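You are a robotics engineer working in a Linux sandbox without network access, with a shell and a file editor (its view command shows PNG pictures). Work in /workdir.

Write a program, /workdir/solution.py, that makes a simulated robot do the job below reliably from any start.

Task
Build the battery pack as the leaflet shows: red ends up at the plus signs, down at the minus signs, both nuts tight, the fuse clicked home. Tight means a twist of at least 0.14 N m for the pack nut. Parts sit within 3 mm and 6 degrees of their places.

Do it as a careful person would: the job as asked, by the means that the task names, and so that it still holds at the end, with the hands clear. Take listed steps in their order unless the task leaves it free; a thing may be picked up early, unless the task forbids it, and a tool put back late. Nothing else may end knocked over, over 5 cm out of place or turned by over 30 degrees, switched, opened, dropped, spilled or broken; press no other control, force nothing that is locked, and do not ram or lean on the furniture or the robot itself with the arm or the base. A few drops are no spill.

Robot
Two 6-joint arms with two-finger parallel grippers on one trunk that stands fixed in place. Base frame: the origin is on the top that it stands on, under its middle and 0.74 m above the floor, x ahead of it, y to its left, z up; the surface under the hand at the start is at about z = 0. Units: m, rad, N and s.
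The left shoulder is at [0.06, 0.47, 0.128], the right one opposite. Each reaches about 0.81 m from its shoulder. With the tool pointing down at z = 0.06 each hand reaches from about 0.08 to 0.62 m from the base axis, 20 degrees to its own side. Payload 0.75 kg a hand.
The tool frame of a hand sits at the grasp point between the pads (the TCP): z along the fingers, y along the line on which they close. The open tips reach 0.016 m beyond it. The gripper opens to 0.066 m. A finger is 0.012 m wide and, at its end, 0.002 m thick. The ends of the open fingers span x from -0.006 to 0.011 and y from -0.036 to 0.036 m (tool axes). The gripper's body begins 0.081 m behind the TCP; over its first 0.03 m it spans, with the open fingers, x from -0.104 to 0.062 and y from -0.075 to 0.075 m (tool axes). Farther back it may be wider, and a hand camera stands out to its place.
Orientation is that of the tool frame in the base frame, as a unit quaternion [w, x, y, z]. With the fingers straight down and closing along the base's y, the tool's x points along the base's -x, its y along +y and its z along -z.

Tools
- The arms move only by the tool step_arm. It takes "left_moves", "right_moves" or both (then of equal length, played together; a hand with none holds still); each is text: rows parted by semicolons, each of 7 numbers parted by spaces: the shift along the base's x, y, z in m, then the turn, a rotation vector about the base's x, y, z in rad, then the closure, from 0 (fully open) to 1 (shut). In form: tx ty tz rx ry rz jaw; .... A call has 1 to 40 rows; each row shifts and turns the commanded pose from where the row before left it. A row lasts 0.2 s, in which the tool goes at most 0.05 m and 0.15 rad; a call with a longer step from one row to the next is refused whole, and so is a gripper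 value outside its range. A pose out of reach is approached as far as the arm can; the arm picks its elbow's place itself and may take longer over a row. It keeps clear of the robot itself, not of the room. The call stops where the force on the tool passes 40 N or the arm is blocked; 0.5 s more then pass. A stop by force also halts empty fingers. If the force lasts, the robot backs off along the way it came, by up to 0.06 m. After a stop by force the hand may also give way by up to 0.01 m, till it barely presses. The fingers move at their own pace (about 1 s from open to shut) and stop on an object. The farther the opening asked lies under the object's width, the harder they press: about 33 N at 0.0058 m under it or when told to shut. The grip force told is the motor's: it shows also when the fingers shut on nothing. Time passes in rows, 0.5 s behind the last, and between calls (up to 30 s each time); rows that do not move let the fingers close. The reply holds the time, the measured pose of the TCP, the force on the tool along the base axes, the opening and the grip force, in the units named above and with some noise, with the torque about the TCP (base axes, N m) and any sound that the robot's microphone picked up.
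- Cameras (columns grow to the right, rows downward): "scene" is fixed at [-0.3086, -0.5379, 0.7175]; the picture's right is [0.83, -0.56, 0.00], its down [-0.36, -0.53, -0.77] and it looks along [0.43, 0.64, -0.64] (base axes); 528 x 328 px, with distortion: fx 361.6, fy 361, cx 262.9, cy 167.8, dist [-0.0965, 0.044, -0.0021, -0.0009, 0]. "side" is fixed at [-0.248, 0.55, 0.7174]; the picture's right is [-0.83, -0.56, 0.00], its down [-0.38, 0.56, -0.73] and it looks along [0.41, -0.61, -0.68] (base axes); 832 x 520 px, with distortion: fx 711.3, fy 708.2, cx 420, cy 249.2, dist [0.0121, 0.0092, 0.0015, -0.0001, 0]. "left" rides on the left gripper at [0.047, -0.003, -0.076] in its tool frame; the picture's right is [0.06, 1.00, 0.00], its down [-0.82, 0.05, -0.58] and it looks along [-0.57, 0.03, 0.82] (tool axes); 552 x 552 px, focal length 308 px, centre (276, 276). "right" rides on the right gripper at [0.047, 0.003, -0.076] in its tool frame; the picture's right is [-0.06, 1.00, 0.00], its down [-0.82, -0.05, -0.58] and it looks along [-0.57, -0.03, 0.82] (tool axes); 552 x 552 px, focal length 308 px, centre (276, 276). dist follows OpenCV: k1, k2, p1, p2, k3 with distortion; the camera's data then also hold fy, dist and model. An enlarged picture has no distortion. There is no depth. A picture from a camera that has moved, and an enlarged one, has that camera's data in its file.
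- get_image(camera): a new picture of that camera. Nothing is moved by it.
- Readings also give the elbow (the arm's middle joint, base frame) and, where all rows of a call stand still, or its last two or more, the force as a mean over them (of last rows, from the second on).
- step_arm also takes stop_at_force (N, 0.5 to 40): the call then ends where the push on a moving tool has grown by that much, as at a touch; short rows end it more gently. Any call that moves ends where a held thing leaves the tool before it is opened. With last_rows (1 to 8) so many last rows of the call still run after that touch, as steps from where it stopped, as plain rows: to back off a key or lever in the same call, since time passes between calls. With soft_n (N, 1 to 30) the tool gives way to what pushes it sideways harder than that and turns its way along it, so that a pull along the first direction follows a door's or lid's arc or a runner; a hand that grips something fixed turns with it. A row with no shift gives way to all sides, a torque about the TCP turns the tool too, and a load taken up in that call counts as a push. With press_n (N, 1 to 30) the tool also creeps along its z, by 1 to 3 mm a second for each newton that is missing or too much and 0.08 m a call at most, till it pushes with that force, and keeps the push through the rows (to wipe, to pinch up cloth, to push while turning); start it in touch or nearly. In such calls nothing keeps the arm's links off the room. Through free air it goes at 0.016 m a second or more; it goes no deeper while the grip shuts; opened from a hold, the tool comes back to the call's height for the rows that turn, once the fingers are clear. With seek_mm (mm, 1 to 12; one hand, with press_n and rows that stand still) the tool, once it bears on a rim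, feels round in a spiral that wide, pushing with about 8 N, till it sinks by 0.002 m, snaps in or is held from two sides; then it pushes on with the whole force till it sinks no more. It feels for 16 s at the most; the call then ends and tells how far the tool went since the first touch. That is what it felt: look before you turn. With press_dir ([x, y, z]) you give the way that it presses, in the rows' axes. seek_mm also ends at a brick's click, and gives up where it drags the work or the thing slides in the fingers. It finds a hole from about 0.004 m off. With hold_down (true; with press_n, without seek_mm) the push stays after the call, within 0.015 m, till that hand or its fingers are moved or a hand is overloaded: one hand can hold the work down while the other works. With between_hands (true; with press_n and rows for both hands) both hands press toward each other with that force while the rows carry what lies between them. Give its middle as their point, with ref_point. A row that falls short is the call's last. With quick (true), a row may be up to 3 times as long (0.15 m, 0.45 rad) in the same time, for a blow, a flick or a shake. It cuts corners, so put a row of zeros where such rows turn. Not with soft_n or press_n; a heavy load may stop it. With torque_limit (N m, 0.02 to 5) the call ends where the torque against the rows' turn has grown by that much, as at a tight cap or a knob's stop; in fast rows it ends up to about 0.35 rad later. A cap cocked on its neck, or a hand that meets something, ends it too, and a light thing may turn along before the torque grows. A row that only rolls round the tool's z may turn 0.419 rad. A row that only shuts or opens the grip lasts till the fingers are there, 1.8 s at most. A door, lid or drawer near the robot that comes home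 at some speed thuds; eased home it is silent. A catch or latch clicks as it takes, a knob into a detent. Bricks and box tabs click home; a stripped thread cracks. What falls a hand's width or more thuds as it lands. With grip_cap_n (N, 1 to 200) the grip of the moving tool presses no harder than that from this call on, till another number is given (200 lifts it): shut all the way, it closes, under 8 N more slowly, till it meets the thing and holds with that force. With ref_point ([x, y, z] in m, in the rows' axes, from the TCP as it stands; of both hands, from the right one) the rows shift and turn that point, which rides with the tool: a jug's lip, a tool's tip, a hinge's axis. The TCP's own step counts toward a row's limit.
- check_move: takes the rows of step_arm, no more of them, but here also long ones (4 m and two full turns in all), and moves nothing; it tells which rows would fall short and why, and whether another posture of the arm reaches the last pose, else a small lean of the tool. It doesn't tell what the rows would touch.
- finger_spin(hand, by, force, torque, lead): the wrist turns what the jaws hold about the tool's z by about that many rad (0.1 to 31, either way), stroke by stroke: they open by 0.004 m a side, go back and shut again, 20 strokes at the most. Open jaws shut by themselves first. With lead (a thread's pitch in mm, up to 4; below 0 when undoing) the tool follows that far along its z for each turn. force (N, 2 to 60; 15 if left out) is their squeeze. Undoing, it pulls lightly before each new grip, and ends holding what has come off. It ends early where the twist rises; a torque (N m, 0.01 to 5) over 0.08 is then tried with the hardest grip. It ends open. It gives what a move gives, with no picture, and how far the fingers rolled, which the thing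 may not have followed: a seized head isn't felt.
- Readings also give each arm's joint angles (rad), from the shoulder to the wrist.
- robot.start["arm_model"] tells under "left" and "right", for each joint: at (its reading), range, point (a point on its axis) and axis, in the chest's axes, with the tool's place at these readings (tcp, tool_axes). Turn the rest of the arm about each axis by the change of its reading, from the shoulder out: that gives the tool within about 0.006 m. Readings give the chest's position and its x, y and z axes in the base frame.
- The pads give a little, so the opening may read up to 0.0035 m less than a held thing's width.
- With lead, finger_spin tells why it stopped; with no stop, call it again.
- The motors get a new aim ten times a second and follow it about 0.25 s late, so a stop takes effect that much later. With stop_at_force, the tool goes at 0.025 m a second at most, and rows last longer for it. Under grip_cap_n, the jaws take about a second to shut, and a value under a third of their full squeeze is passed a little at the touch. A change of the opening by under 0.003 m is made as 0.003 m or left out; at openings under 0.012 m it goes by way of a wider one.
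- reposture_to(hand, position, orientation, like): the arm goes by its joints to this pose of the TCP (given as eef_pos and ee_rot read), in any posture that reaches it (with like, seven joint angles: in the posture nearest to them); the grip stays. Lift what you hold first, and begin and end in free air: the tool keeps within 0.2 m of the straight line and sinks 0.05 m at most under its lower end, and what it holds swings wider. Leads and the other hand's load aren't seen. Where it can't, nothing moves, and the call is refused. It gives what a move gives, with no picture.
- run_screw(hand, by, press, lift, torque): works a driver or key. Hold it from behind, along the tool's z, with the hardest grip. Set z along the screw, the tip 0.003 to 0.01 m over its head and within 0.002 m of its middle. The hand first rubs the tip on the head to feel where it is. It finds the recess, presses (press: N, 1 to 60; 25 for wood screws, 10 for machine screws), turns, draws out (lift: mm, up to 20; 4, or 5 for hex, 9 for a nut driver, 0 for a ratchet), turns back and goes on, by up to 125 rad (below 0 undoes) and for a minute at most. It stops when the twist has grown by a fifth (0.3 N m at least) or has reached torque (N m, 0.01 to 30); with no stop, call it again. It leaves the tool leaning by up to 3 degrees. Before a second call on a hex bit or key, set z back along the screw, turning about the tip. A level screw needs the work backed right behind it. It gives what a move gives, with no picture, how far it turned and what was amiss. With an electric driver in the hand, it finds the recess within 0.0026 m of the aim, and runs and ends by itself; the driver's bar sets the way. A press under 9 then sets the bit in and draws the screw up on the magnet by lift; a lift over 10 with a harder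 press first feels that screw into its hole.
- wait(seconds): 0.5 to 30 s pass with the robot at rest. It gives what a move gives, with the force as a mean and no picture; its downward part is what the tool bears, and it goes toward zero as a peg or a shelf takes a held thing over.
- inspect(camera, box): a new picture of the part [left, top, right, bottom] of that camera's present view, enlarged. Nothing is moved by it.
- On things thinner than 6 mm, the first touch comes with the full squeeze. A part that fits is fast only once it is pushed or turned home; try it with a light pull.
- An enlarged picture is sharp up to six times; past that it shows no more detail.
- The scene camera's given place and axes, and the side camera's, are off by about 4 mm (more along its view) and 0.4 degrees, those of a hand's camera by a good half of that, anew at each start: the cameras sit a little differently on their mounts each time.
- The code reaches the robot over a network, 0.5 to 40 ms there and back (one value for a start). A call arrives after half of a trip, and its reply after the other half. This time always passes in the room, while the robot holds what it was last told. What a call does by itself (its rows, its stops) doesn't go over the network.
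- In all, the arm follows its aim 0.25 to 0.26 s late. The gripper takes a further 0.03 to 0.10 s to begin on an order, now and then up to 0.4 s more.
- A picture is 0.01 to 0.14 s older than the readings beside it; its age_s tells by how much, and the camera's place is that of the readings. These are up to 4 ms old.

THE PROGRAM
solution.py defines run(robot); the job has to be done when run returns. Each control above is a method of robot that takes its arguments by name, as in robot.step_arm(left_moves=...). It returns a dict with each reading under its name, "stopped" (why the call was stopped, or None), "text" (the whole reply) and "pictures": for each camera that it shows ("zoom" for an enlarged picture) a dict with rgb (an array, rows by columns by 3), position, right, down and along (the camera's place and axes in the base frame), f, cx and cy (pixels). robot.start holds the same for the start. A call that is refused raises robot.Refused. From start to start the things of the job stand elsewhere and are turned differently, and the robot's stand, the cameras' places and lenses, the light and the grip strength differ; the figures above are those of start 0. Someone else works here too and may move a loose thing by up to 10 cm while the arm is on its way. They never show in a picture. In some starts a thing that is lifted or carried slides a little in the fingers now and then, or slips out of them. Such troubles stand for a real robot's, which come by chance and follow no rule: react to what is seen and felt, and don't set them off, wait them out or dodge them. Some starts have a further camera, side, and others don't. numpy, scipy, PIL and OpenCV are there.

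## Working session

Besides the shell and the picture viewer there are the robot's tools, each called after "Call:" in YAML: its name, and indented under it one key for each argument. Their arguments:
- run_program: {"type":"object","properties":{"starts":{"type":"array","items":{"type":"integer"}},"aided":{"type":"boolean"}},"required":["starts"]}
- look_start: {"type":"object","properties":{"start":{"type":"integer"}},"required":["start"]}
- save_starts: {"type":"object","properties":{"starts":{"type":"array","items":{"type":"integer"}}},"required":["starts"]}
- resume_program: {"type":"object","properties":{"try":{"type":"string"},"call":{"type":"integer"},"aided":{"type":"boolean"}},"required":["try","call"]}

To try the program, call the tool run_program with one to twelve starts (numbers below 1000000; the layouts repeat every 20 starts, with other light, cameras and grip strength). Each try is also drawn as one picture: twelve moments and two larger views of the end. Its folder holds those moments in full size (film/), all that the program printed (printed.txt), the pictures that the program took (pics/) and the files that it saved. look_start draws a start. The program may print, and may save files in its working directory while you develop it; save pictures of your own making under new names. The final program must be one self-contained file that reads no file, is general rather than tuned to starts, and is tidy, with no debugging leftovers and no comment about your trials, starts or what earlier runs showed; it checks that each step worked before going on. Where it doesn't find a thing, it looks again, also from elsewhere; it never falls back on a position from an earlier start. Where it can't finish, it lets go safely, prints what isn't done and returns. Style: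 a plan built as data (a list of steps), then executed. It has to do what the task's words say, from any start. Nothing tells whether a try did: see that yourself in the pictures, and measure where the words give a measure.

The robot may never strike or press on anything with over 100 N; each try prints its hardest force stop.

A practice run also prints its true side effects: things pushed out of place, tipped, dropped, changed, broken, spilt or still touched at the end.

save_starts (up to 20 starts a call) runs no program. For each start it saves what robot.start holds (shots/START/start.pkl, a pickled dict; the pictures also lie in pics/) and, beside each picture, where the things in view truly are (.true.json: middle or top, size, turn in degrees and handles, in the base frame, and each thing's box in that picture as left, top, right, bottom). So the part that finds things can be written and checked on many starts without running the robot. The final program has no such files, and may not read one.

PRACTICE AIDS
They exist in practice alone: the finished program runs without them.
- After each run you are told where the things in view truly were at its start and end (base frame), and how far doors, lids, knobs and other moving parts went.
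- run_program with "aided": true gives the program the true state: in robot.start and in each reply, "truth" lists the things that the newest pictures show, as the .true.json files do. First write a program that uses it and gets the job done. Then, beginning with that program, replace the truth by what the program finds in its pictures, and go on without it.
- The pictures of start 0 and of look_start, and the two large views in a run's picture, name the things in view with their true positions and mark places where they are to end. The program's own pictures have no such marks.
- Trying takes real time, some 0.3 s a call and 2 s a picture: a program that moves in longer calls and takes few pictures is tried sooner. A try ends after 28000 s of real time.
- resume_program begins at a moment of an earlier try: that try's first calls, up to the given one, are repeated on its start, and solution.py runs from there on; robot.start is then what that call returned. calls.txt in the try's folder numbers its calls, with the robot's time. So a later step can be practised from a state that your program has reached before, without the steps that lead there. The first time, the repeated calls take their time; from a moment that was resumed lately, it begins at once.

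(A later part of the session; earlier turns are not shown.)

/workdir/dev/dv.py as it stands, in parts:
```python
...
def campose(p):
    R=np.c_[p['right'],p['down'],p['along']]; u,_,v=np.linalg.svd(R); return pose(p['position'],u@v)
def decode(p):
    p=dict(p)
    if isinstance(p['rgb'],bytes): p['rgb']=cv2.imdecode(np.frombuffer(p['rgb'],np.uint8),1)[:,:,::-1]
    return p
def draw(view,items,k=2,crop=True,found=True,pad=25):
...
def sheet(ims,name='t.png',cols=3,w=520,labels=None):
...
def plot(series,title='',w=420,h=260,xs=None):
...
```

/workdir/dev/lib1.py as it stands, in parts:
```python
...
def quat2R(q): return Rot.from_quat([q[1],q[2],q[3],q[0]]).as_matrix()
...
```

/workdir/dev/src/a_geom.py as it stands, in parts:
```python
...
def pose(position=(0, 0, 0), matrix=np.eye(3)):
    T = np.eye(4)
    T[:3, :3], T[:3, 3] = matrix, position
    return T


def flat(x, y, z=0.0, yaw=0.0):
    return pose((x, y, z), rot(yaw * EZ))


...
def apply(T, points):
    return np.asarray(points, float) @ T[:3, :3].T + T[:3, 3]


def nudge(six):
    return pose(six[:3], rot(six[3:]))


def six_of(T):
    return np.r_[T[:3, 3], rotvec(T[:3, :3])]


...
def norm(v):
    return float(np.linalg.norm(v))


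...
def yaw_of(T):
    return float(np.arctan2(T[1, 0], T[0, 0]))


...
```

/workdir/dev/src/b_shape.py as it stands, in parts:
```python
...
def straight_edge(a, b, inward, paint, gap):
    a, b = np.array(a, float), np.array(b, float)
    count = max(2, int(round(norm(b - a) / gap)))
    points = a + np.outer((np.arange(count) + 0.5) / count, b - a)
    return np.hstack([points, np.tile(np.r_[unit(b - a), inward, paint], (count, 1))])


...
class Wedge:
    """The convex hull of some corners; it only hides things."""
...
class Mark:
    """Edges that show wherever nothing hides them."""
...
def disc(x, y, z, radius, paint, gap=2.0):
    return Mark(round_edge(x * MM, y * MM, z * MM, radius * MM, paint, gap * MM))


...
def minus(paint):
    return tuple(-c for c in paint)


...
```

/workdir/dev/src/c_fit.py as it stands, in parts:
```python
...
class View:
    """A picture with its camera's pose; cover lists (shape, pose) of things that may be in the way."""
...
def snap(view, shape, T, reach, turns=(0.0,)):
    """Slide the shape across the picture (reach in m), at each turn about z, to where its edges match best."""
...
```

View /workdir/dev/t.png

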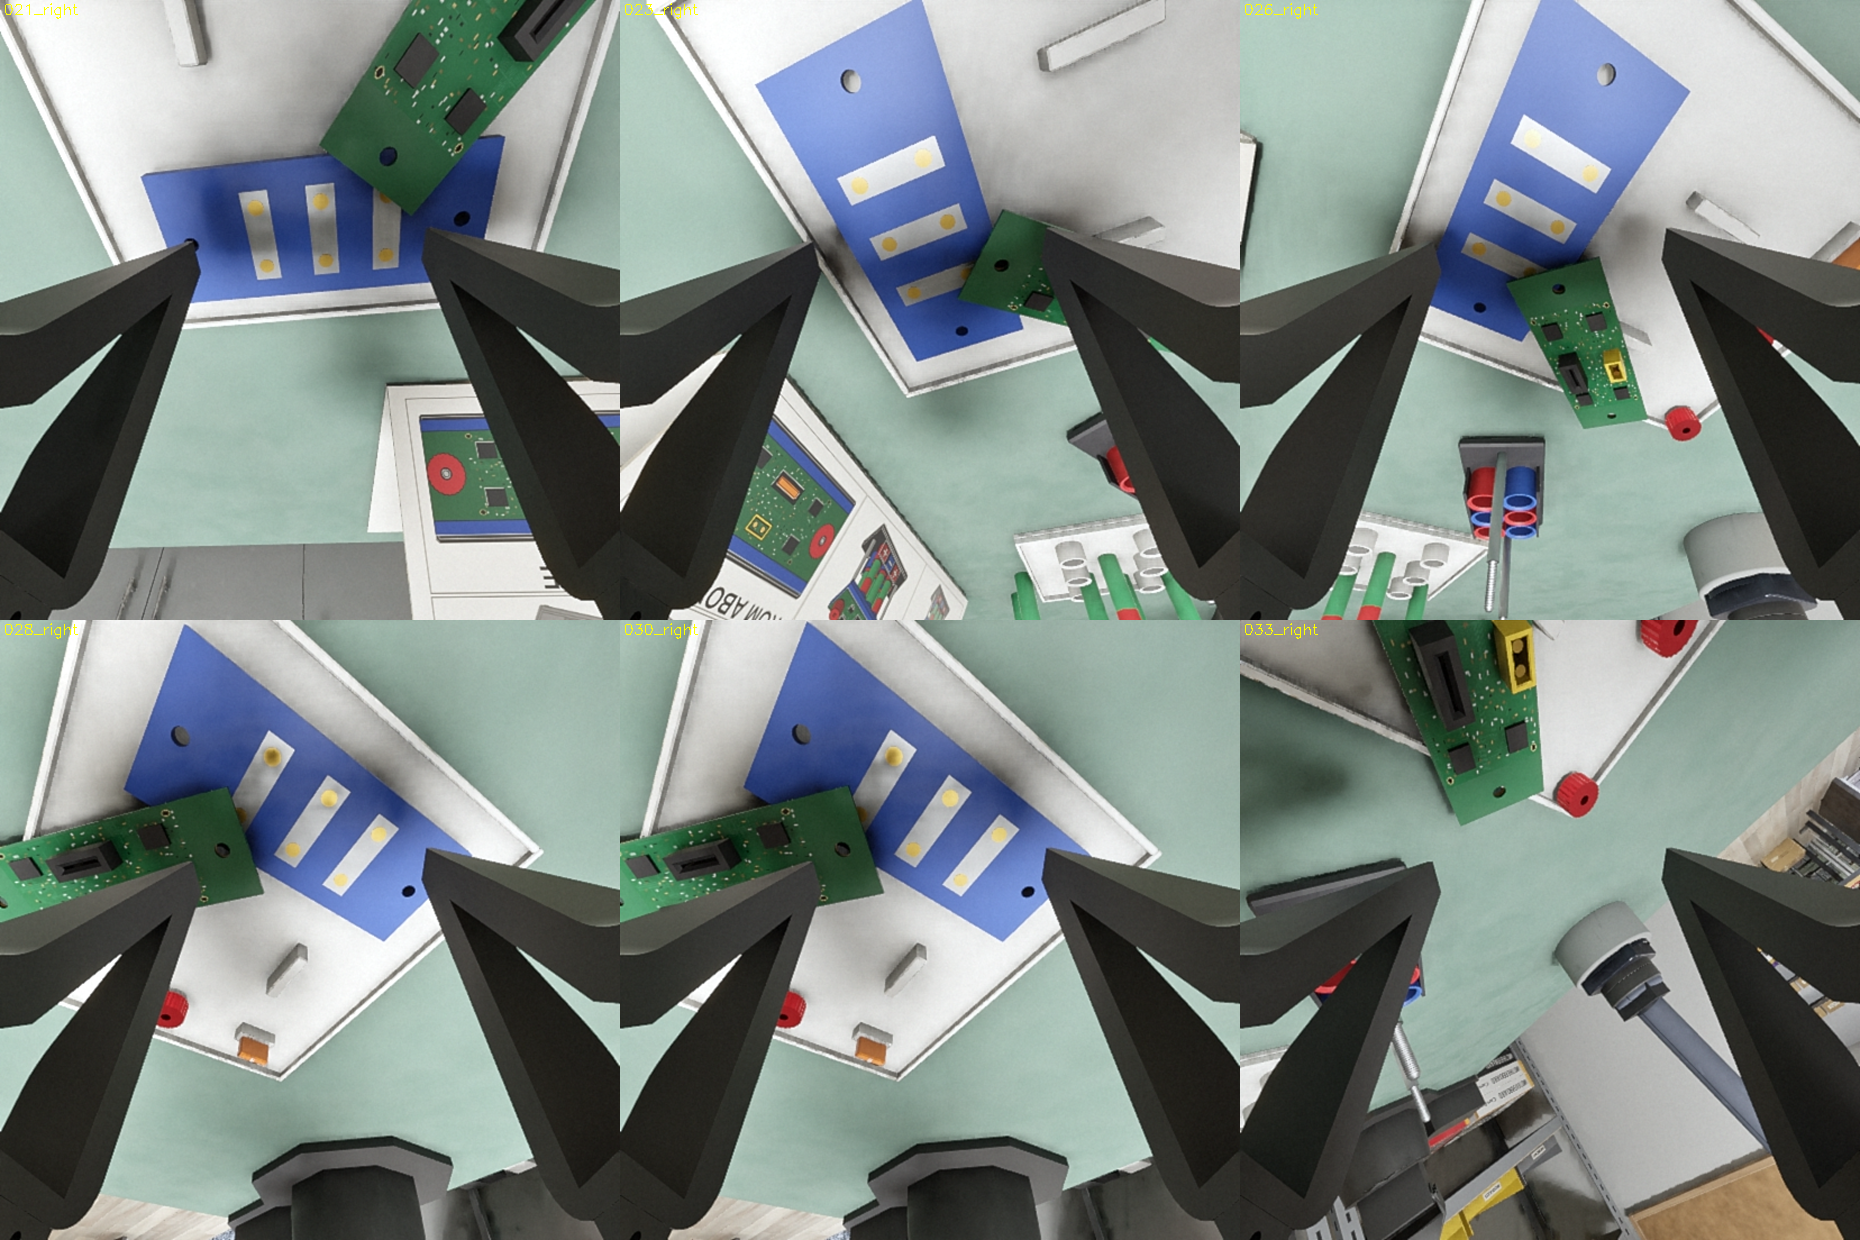

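View /workdir/dev/t2.png

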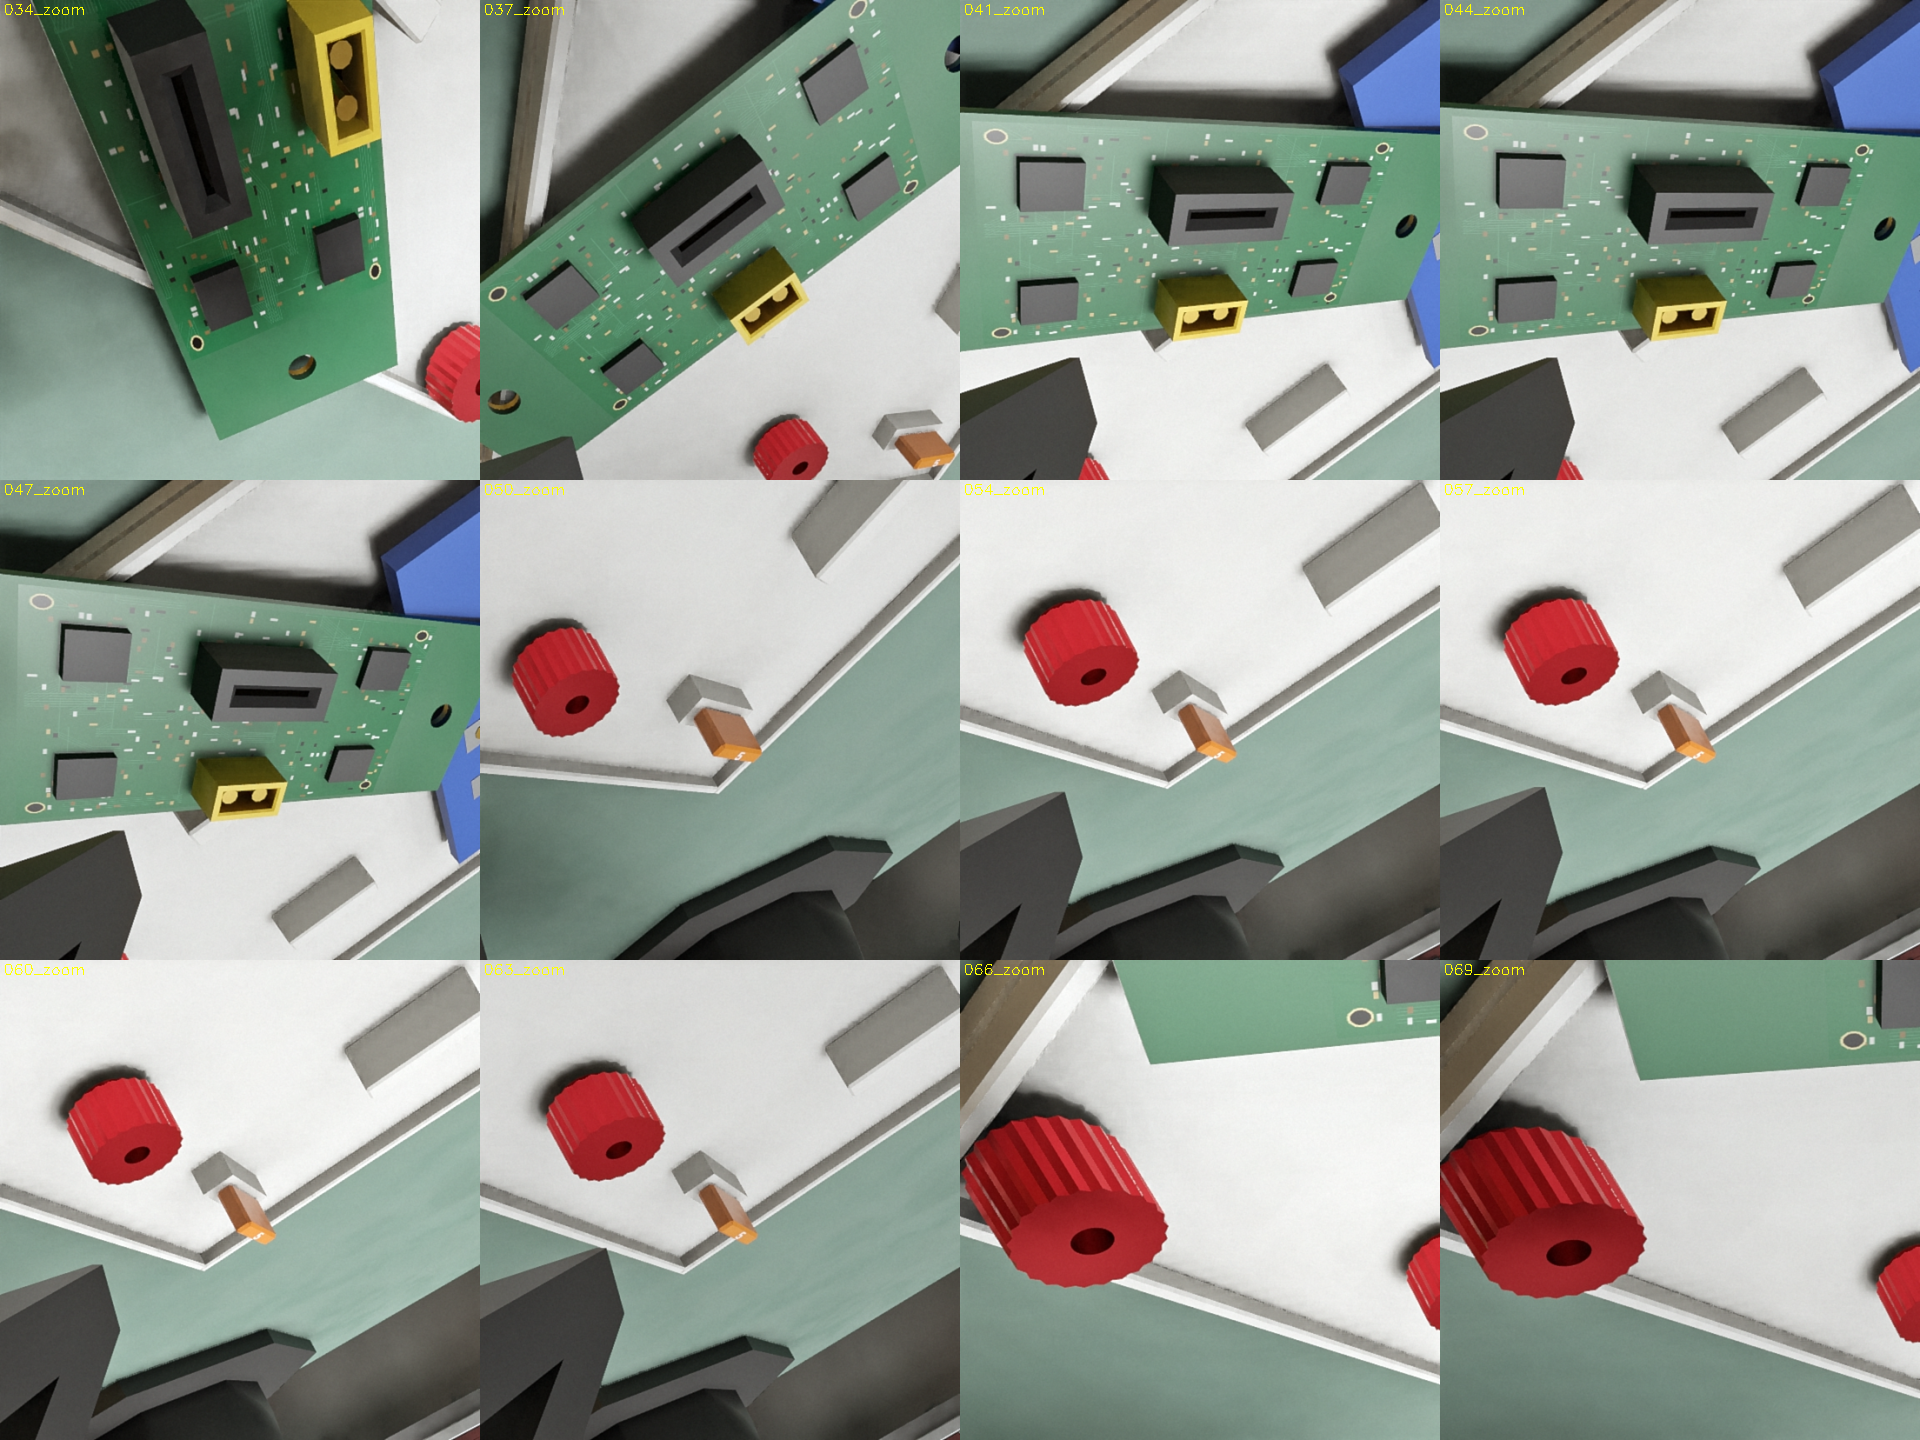

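```bash
cd /workdir/dev && cat > src/d_body.py <<'EOF'
# ---------------------------------------------------------------- the robot's body

JOINTS = [0, 1, 3, 4, 5, 6]
LOWEST = np.array([-3.054, -1.815, 0.035, -3.054, -1.833, -3.054])
HIGHEST = np.array([3.054, 1.222, 3.107, 3.054, 2.199, 3.054])
UPPER_ARM, FOREARM, HAND = np.array([0.05955, 0, 0.3]), 0.3, 0.1997
OPENING = 0.066
TIP = 0.016
PAD_MIDDLE = 0.0034
MOUNTS = {"left": nudge([0.047, -0.003, -0.076, -0.49044, -0.46129, 1.45982]),
          "right": nudge([0.047, 0.003, -0.076, -0.46907, -0.49763, 1.57467])}


def about_y(angle):
    c, s = np.cos(angle), np.sin(angle)
    return np.array([[c, 0, s], [0, 1, 0], [-s, 0, c]])


def about_z(angle):
    c, s = np.cos(angle), np.sin(angle)
    return np.array([[c, -s, 0], [s, c, 0], [0, 0, 1]])


class Chain:
    """Kinematics of one arm: waist, shoulder, elbow, forearm roll, wrist pitch, wrist roll."""

    def __init__(self, side):
        self.sign = 1 if side == "left" else -1
        self.shoulder = np.array([0.06, 0.47 * self.sign, 0.128])

    def frames(self, q):
        """The tool's pose, and a point on each joint's axis with that axis."""
        upper = about_z(-self.sign * q[0]) @ about_y(q[1])
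        fore = upper @ about_y(q[2])
        hand = fore @ about_z(-self.sign * q[3]) @ about_y(q[4])
        elbow = self.shoulder + upper @ UPPER_ARM
        wrist = elbow + FOREARM * fore[:, 2]
        points = np.array([self.shoulder, self.shoulder, elbow, wrist, wrist, wrist])
        axes = np.array([-self.sign * EZ, upper[:, 1], upper[:, 1], -self.sign * fore[:, 2], hand[:, 1],
                         -self.sign * hand[:, 2]])
        return pose(wrist + HAND * hand[:, 2], hand @ about_z(-self.sign * q[5])), points, axes

    def tool(self, q):
        return self.frames(q)[0]

    def jacobian(self, q, point=(0, 0, 0)):
        T, points, axes = self.frames(q)
        return np.vstack([np.cross(axes, apply(T, point) - points).T, axes.T])

    def solve(self, T, near):
        """The joint angles for this pose that lie nearest to the given ones, or None."""
        wrist = T[:3, 3] - HAND * T[:3, 2] - self.shoulder
        upper, bend = norm(UPPER_ARM), np.arctan2(UPPER_ARM[0], UPPER_ARM[2])
        cosine = (wrist @ wrist - upper ** 2 - FOREARM ** 2) / (2 * upper * FOREARM)
        if abs(cosine) > 0.995:
            return None
        heading, fold = np.arctan2(wrist[1], wrist[0]), np.arccos(cosine)
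        lift = np.arctan2(norm(wrist[:2]), wrist[2]) - np.arctan2(FOREARM * np.sin(fold), upper + FOREARM * cosine)
        rest = (about_z(heading) @ about_y(lift + fold)).T @ T[:3, :3]
        choices = []
        for way in (1, -1):
            first = np.arctan2(way * rest[1, 2], way * rest[0, 2])
            pitch = way * np.arccos(np.clip(rest[2, 2], -1, 1))
            last = yaw_of((about_z(first) @ about_y(pitch)).T @ rest)
            q = np.array([-self.sign * heading, lift - bend, fold + bend, -self.sign * first, pitch, -self.sign * last])
            if np.all((q > LOWEST + 0.05) & (q < HIGHEST - 0.05)):
                choices.append(q)
        return min(choices, key=lambda q: norm(q - near), default=None)

    def gravity(self, q):
        """A rough measure of the weight's torque on each joint (N m)."""
        T, points, axes = self.frames(q)
        masses = ((0.7, (points[1] + points[2]) / 2, 2), (0.7, (points[2] + points[3]) / 2, 3),
                  (0.7, apply(T, (0, 0, -0.12)), 6))
        return sum(np.sum(np.cross(at - points, -9.81 * mass * EZ) * axes, axis=1) * (np.arange(6) < carriers)
                   for mass, at, carriers in masses)


def finger_corners(width):
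    """For each finger, the corners of its end and of its root (mm, tool frame)."""
    levels = ((16, -2, 9, 0, 2.5), (-14, -13.5, 15, 2.7, 15.5), (-38, -19, 20, 5.5, 28), (-66, -24, 27, 7, 40))
    rings = [[(x, y, z) for x in (x0, x1) for y in (y0, y1)] for z, x0, x1, y0, y1 in levels]
    return [(np.array(a + b) + (0, width / MM / 2, 0)) * (1, side, 1)
            for side in (-1, 1) for a, b in zip(rings, rings[1:])]


def finger_cover(width):
    return [Wedge(corners + 1.2 * np.sign(corners - corners.mean(0))) for corners in finger_corners(width)]


def finger_edges(width):
    """The edges of the finger ends that a hand's camera sees against whatever lies behind."""
    rows = []
    for side in (-1, 1):
        near, far, back, outer, root = ((x * MM, side * (width / 2 + y * MM), z * MM) for x, y, z in (
            (8.4, 0, 16), (-1.5, 0, 16), (-12.7, 3.2, -14), (8.4, 2.06, 16), (14.4, 14.9, -14)))
        rows += [straight_edge(near, far, -EZ, DARK, 0.7 * MM), straight_edge(far, back, EX + side * EY, DARK, 1.5 * MM),
                 straight_edge(outer, root, -EX - EZ, DARK, 1.5 * MM)]
    return [Mark(np.vstack(rows))]
EOF
cat > t7.py <<'EOF'
from dv import *
from kin import quat2R
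def holder(d):
    s=[Box((-62,62),(-30,30),(d['b0'],d['b1']),DARK,4)]
    for i in(-1,0,1):
        for j in(-1,1):
            plus=(i==0)==(j>0); p=RED_RIM if plus else BLUE_RIM; x,y=i*d['px'],j*d['py']
            s+=[Rod(x,y,(6,d['zi']),d['ro']),disc(x,y,d['zr'],d['ro'],p,3),disc(x,y,d['zi'],d['ri'],minus(p),3)]
    for i in(-1,1):
        s+=[Rod(i*d['xp'],0,(20,d['zs']),d['rp'],ANY,(),3),Rod(i*d['xp'],0,(d['zs']+2,91),d['rt'],ANY,(),1.),Box((-36,36),sorted((i*24,i*26)),(6,25))]
    return s
d=dict(b0=0.5,b1=4.8,px=24,py=12,zr=26,zi=24.6,ro=12.1,ri=9.3,xp=52,zs=72,rp=3.4,rt=2.5)
def load(run):
    L=pickle.load(open(f'../runs/{run}/log.pkl','rb'))['log']; res=[]
    for l in L:
        if l['name']!='get_image': continue
        h=l['args']['camera']
        if h not in MOUNTS: continue
        p=decode(l['reply']['pictures'][h]); st=l['state']
        TCP=pose(st[h+'_eef_pos'],quat2R(st[h+'_ee_rot'])); q=Chain(h).solve(TCP,np.array(st[h+'_joint angles'])[JOINTS])
        res.append(dict(h=h,tag=l['tag'],p=p,st=st,tcp=TCP,q=q,cam=campose(p)))
    return res
if __name__=='__main__':
  S=holder(d); out={}; ims=[]
  for run,T0 in [('005_start16',flat(0.238,-0.002,0.001,115*DEG)),('006_start16',flat(0.238,-0.002,0.001,115*DEG)),('006_start57',flat(0.213,0.014,0.001,-18*DEG))]:
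    R=load(run)
    for r in R:
        v=View(r['p'],r['cam'],[(finger_cover(.066),r['tcp'])])
        T=snap(v,S,T0,0.03,np.radians([-6,-3,0,3,6])); F=fit([v],S,T,[.03]*3+[.1]*3,reaches=(6,6,4,4,3,3,2,2,2,2))
        r.update(F=F.pose,info=F.information,share=F.share,count=F.count,T0=T0)
        if r['tag']=='wide' and run=='006_start57' and r['h']=='left': ims.append(draw(v,[(S,F.pose)],3))
    print(run,[(round(r['share'],2)) for r in R], sum(r['q'] is None for r in R))
    out[run]=[{k:x for k,x in r.items() if k!='p'} for r in R]
  pickle.dump(out,open('r7.pkl','wb')); sheet(ims[:12],cols=4,w=480)
EOF
time python t7.py
```

```text
005_start16 [0.9, 0.96, 0.94, 0.95, 0.92, 0.88, 0.84, 0.94, 0.95, 0.95, 0.95, 0.92, 0.91, 0.92, 0.93, 0.86, 0.91, 0.85, 0.94, 0.91, 0.93, 0.87] 0
006_start16 [0.92, 0.93, 0.93, 0.93, 0.94, 0.93, 0.93, 0.92, 0.93, 0.93, 0.92, 0.91, 0.93, 0.92, 0.92, 0.92, 0.92, 0.92, 0.92, 0.94, 0.94, 0.94, 0.93, 0.92, 0.92, 0.93, 0.94, 0.93, 0.94, 0.93, 0.94, 0.9, 0.87, 0.91, 0.92, 0.91, 0.94, 0.94, 0.92, 0.94, 0.91, 0.87, 0.94, 0.79, 0.75, 0.93, 0.92, 0.91, 0.95, 0.94, 0.92, 0.94, 0.91, 0.78, 0.78, 0.62, 0.83, 0.75, 0.72, 0.8, 0.78, 0.91, 0.94, 0.77, 0.88, 0.85, 0.9] 0
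006_start57 [0.94, 0.93, 0.96, 0.88, 0.87, 0.93, 0.88, 0.88, 0.91, 0.88, 0.87, 0.89, 0.95, 0.95, 0.95, 0.96, 0.93, 0.84, 0.87, 0.85, 0.92, 0.91, 0.94, 0.95, 0.95, 0.93, 0.89, 0.88, 0.95, 0.86, 0.91, 0.91, 0.89, 0.87, 0.87, 0.9, 0.96, 0.95, 0.93, 0.86, 0.83, 0.8, 0.86, 0.68, 0.71, 0.85, 0.85, 0.95, 0.52, 0.78, 0.86, 0.89, 0.92, 0.89, 0.77, 0.69, 0.9, 0.7, 0.25, 0.85, 0.88, 0.66, 0.9, 0.87, 0.85, 0.67, 0.84] 0
real	0m35.634s
user	0m35.918s
sys	0m0.994s
```

View /workdir/dev/t.png

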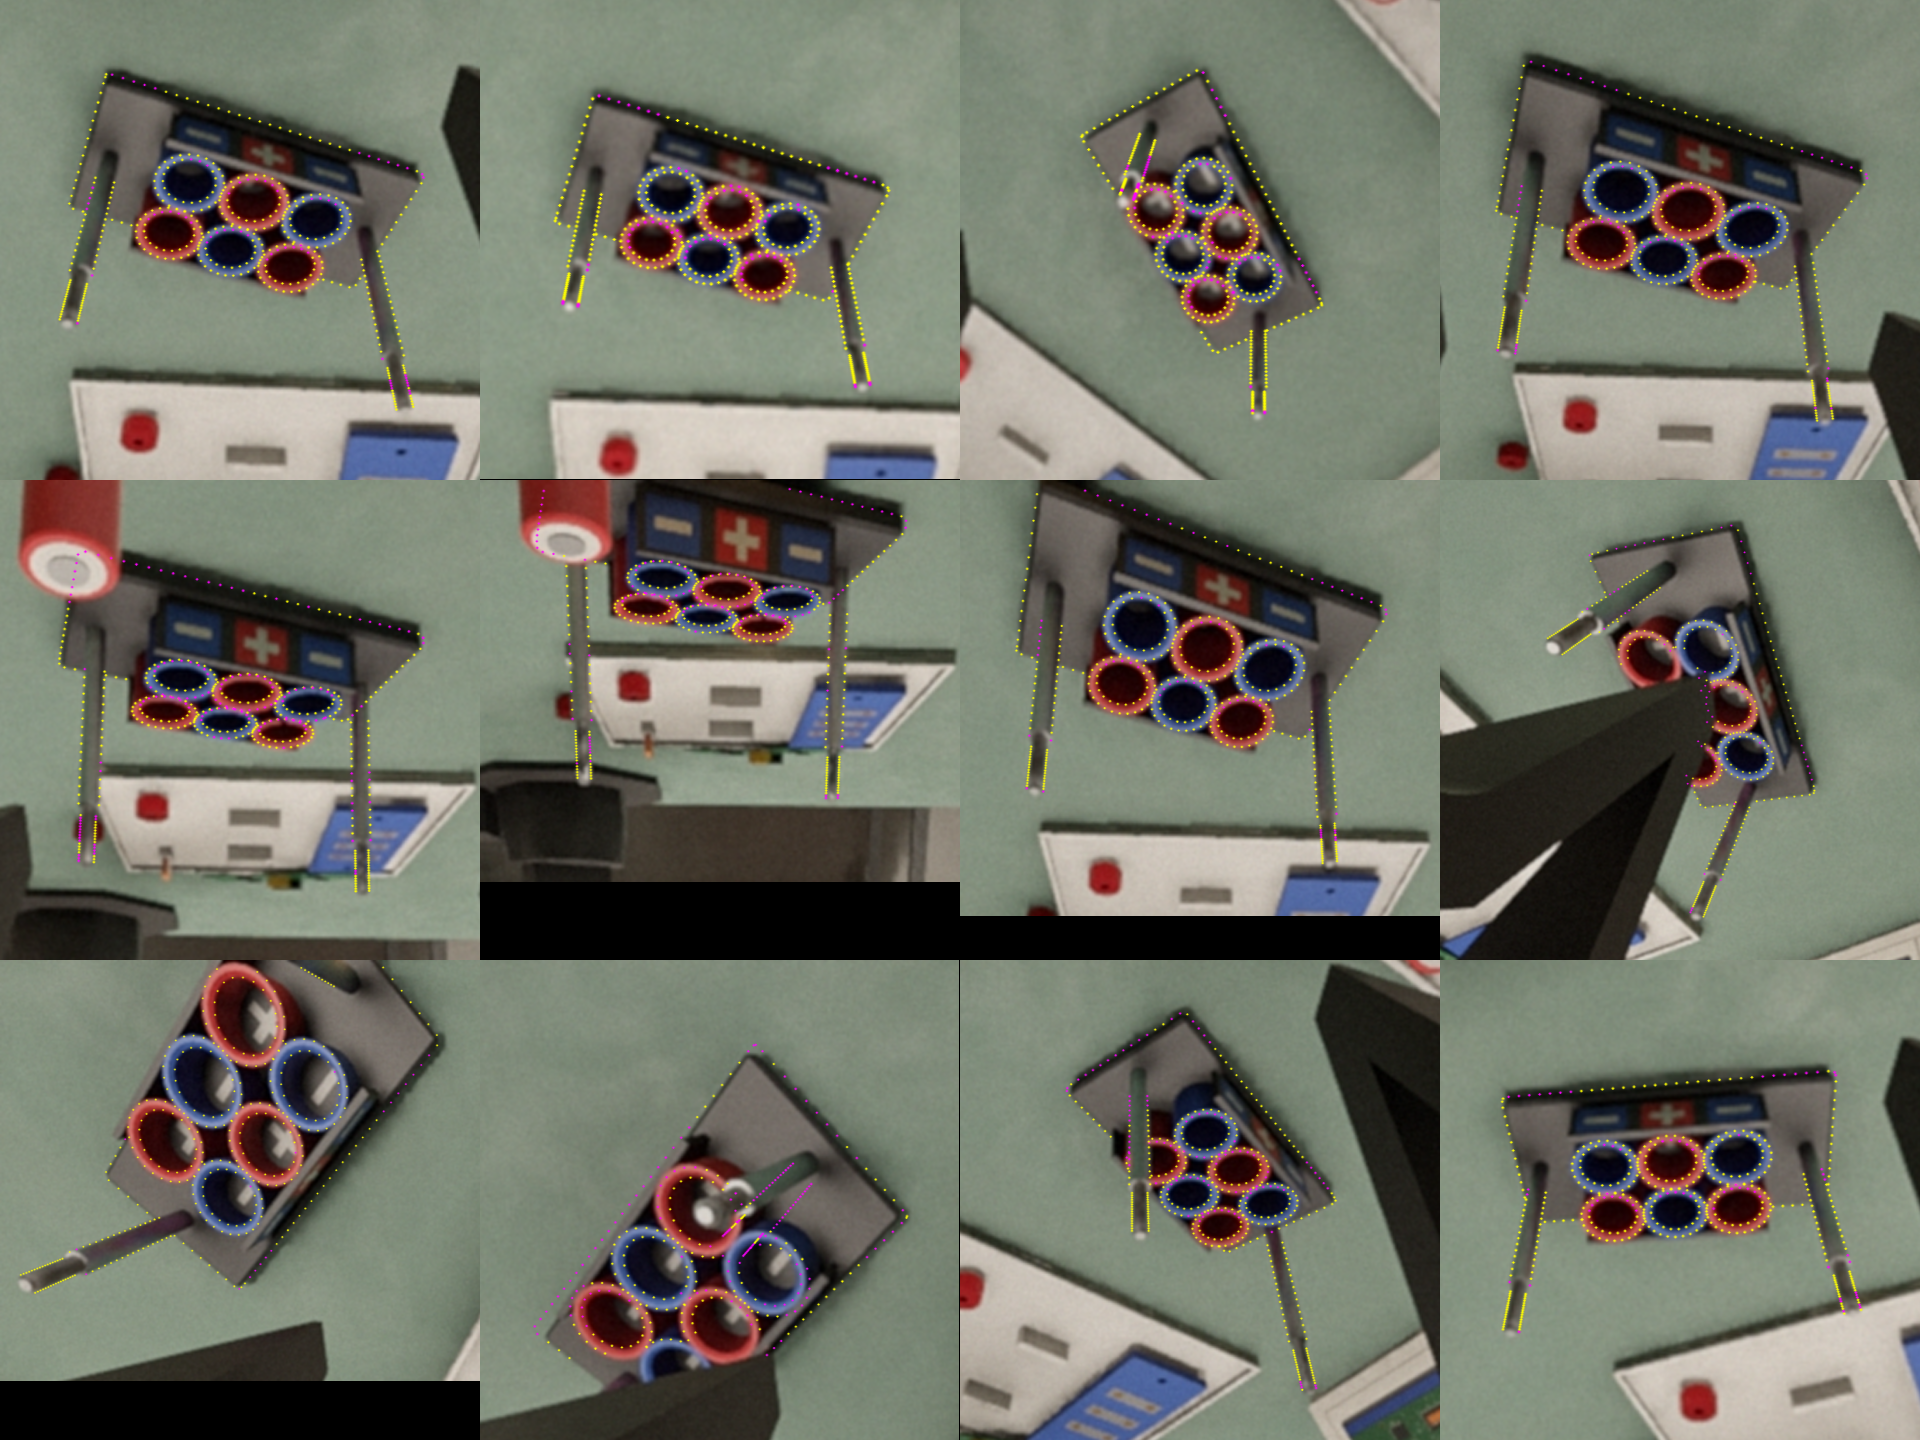

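```bash
cd /workdir/dev && cat > t8.py <<'EOF'
from dv import *
from scipy.optimize import least_squares
out=pickle.load(open('r7.pkl','rb'))
def run(R,use,verbose=False):
    ch=Chain(R[0]['h']); M0=MOUNTS[R[0]['h']]
    G=np.array([ch.gravity(r['q']) for r in R]); 
    W=[]
    for r in R:
        C=np.linalg.inv(r['info']+1e-3*np.eye(6))*4+np.diag(np.square([1e-4]*3+[.002]*3)); W.append(np.linalg.cholesky(np.linalg.inv(C)).T)
    pri=np.r_[[.001]+[.1]*5,np.array([1e-6,.03,.03,.1,.1,1e-6])*(1 if 'g' in use else 1e-5),[.003]*3,[.01]*3,[.03,.03,.0005,.1],[1e-2 if 'b' in use else 1e-6]*6]
    def res(x,raw=False):
        o=[]
        for r,g,w in zip(R,G,W):
            q=r['q']+x[:6]+x[6:12]*g+x[22:28]*np.sign(g)
            cam=ch.tool(q)@M0@nudge(x[12:18]); H=flat(*x[18:22]); H=pose(r['T0'][:3,3]+x[18:21],rot(x[21]*EZ)@r['T0'][:3,:3])
            e=six_of(inv(inv(r['cam'])@r['F'])@inv(cam)@H); o.append(e if raw else w@e)
        return np.array(o) if raw else np.r_[np.ravel(o),x/pri]
    s=least_squares(res,np.zeros(28),x_scale=pri,loss='soft_l1',max_nfev=30); x=s.x; e=res(x,True)
    print(use,'cost %.0f n %d'%(s.cost,len(R)),'off',np.degrees(x[:6]),'flex',np.degrees(x[7:11]),'mnt',x[12:15]*1e3,np.degrees(x[15:18]),'H',x[18:21]*1e3,'b',np.degrees(x[22:28]) if 'b' in use else '')
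    print('    rms',np.sqrt(np.mean(e**2,0))*np.r_[[1e3]*3,[57.3]*3])
    return e
ims=[]
for k,R in out.items():
    for h in('left','right'):
        RR=[r for r in R if r['h']==h and r['share']>0.8]
        if len(RR)<6: continue
        print(k,h)
        for use in('','g','gb'): e=run(RR,use)
        ims.append(plot(list((e*np.r_[[1e3]*3,[57.3]*3]).T),k+h))
sheet(ims,cols=3,w=520)
EOF
time python t8.py
```

```text
005_start16 left
 cost 18 n 11 off [ 0.    0.27  0.18 -1.02 -1.71  1.01] flex [-0.  0.  0.  0.] mnt [ 0.01  0.86 -2.71] [ 0.14 -0.03 -0.04] H [8.11 1.55 0.32] b 
    rms [0.17 0.15 0.58 0.12 0.11 0.07]
g cost 16 n 11 off [ 0.    0.15  1.57 -1.12 -1.43  1.  ] flex [-0.02 -0.47  1.13  1.7 ] mnt [ 0.23 -0.44 -0.54] [ 0.19 -0.1  -0.09] H [8.4  2.36 0.03] b 
    rms [0.16 0.17 0.61 0.12 0.08 0.07]
gb cost 15 n 11 off [ 0.    0.17  1.42 -1.12 -1.42  0.96] flex [-0.01 -0.43  1.12  1.61] mnt [ 0.24 -0.42 -0.57] [ 0.19 -0.1  -0.09] H [8.44 2.25 0.03] b [-0.    0.    0.01 -0.    0.01 -0.03]
    rms [0.16 0.17 0.61 0.12 0.08 0.08]
005_start16 right
 cost 10 n 11 off [ 0.    0.32 -0.19 -0.26 -0.84 -1.81] flex [-0.  0.  0.  0.] mnt [-0.89  1.81 -1.43] [ 0.23 -0.22 -0.14] H [3.78 0.19 0.26] b 
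    rms [0.13 0.16 0.2  0.11 0.08 0.08]
g cost 6 n 11 off [ 0.    0.11 -3.07 -0.35 -0.77 -1.72] flex [0.   0.96 0.59 0.52] mnt [-0.98  1.14 -0.18] [ 0.29 -0.2  -0.12] H [ 4.1  -0.44  0.02] b 
    rms [0.1  0.1  0.19 0.1  0.1  0.08]
gb cost 6 n 11 off [ 0.    0.15 -3.07 -0.36 -0.82 -1.85] flex [0.   0.98 0.4  0.05] mnt [-0.99  1.31 -0.48] [ 0.28 -0.18 -0.11] H [ 4.14 -0.33 -0.01] b [-0.    0.   -0.03  0.01  0.01 -0.19]
    rms [0.09 0.1  0.2  0.11 0.09 0.07]
006_start16 left
 cost 144 n 51 off [ 0.    0.13  0.15 -0.9  -1.54  0.95] flex [0. 0. 0. 0.] mnt [ 0.04 -0.44 -1.68] [-0.04 -0.03 -0.04] H [7.48 1.79 0.44] b 
    rms [0.52 0.5  0.78 0.11 0.13 0.08]
g cost 143 n 51 off [ 0.   -0.07 -0.56 -0.86 -1.47  0.95] flex [0.01 0.24 0.55 0.13] mnt [-0.15 -1.28 -0.43] [-0.03  0.01 -0.  ] H [7.2  1.99 0.15] b 
    rms [0.52 0.49 0.78 0.1  0.12 0.08]
gb cost 140 n 51 off [ 0.    0.02 -0.4  -0.83 -1.49  0.96] flex [-0.    0.17  0.5   0.48] mnt [-0.33 -1.19 -0.34] [-0.02  0.04  0.03] H [7.27 1.55 0.19] b [-0.    0.   -0.    0.01 -0.02 -0.02]
    rms [0.5  0.5  0.77 0.1  0.12 0.08]
006_start16 right
 cost 8 n 7 off [ 0.    0.04 -0.07 -0.13 -0.54 -1.76] flex [ 0. -0. -0.  0.] mnt [-1.84  0.05  0.03] [ 0.09 -0.03  0.02] H [ 2.56 -1.58  0.03] b 
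    rms [0.33 0.15 0.41 0.33 0.17 0.1 ]
g cost 7 n 7 off [ 0.   -0.11  1.11 -0.14 -0.63 -1.77] flex [ 0.03 -0.36  0.08  0.61] mnt [-1.64  0.38 -0.32] [ 0.12 -0.07 -0.01] H [ 2.61 -1.46  0.04] b 
    rms [0.23 0.07 0.31 0.32 0.18 0.11]
gb cost 7 n 7 off [ 0.    0.14  0.57 -0.06 -0.59 -1.83] flex [ 0.   -0.23 -0.22  0.29] mnt [-1.26  0.55 -0.43] [ 0.07 -0.08 -0.04] H [ 2.26 -0.77  0.03] b [-0.    0.    0.01  0.05  0.02  0.05]
    rms [0.2  0.07 0.28 0.3  0.18 0.08]
006_start57 left
 cost 146 n 49 off [ 0.    0.12  0.1   1.69 -2.19 -4.05] flex [-0.  0. -0.  0.] mnt [-2.58 -0.42 -1.91] [ 0.11 -0.1   0.04] H [ 3.48 -2.45  0.2 ] b 
    rms [0.28 0.21 0.29 0.27 0.55 0.18]
g cost 145 n 49 off [ 0.    0.23  0.16  1.72 -2.14 -4.1 ] flex [-0.01 -0.07  0.17  0.46] mnt [-2.8  -0.66 -1.45] [ 0.13 -0.05  0.08] H [ 3.52 -3.15  0.03] b 
    rms [0.28 0.22 0.29 0.27 0.55 0.18]
gb cost 140 n 49 off [-0.    0.6  -0.54  1.75 -2.19 -4.15] flex [-0.04  0.1  -0.78  0.08] mnt [-3.02 -0.21 -1.97] [ 0.14 -0.03  0.1 ] H [ 3.73 -4.22 -0.01] b [-0.    0.01 -0.01  0.03  0.01  0.03]
    rms [0.3  0.21 0.3  0.26 0.56 0.17]
006_start57 right
 cost 10 n 8 off [ 0.    0.98 -0.5  -5.74  0.39 -1.62] flex [0. 0. 0. 0.] mnt [ 1.31 -3.38  1.  ] [ 0.04 -0.05 -0.1 ] H [14.93 -8.88  0.12] b 
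    rms [0.24 0.27 0.28 0.45 0.33 0.09]
g cost 9 n 8 off [ 0.    0.75 -1.52 -5.65  0.36 -1.66] flex [ 0.01  0.35 -0.06  0.02] mnt [ 1.61 -4.18  1.83] [ 0.02 -0.11 -0.15] H [14.4  -8.73  0.04] b 
    rms [0.24 0.28 0.34 0.4  0.32 0.1 ]
gb cost 8 n 8 off [ 0.    0.78 -1.54 -5.63  0.45 -1.73] flex [ 0.02  0.33 -0.02  0.45] mnt [ 1.67 -4.39  1.96] [ 0.01 -0.13 -0.17] H [14.26 -8.47  0.03] b [ 0.    0.01 -0.01  0.01 -0.03  0.  ]
    rms [0.23 0.29 0.31 0.4  0.32 0.1 ]
real	2m9.650s
user	2m12.238s
sys	0m0.222s
```

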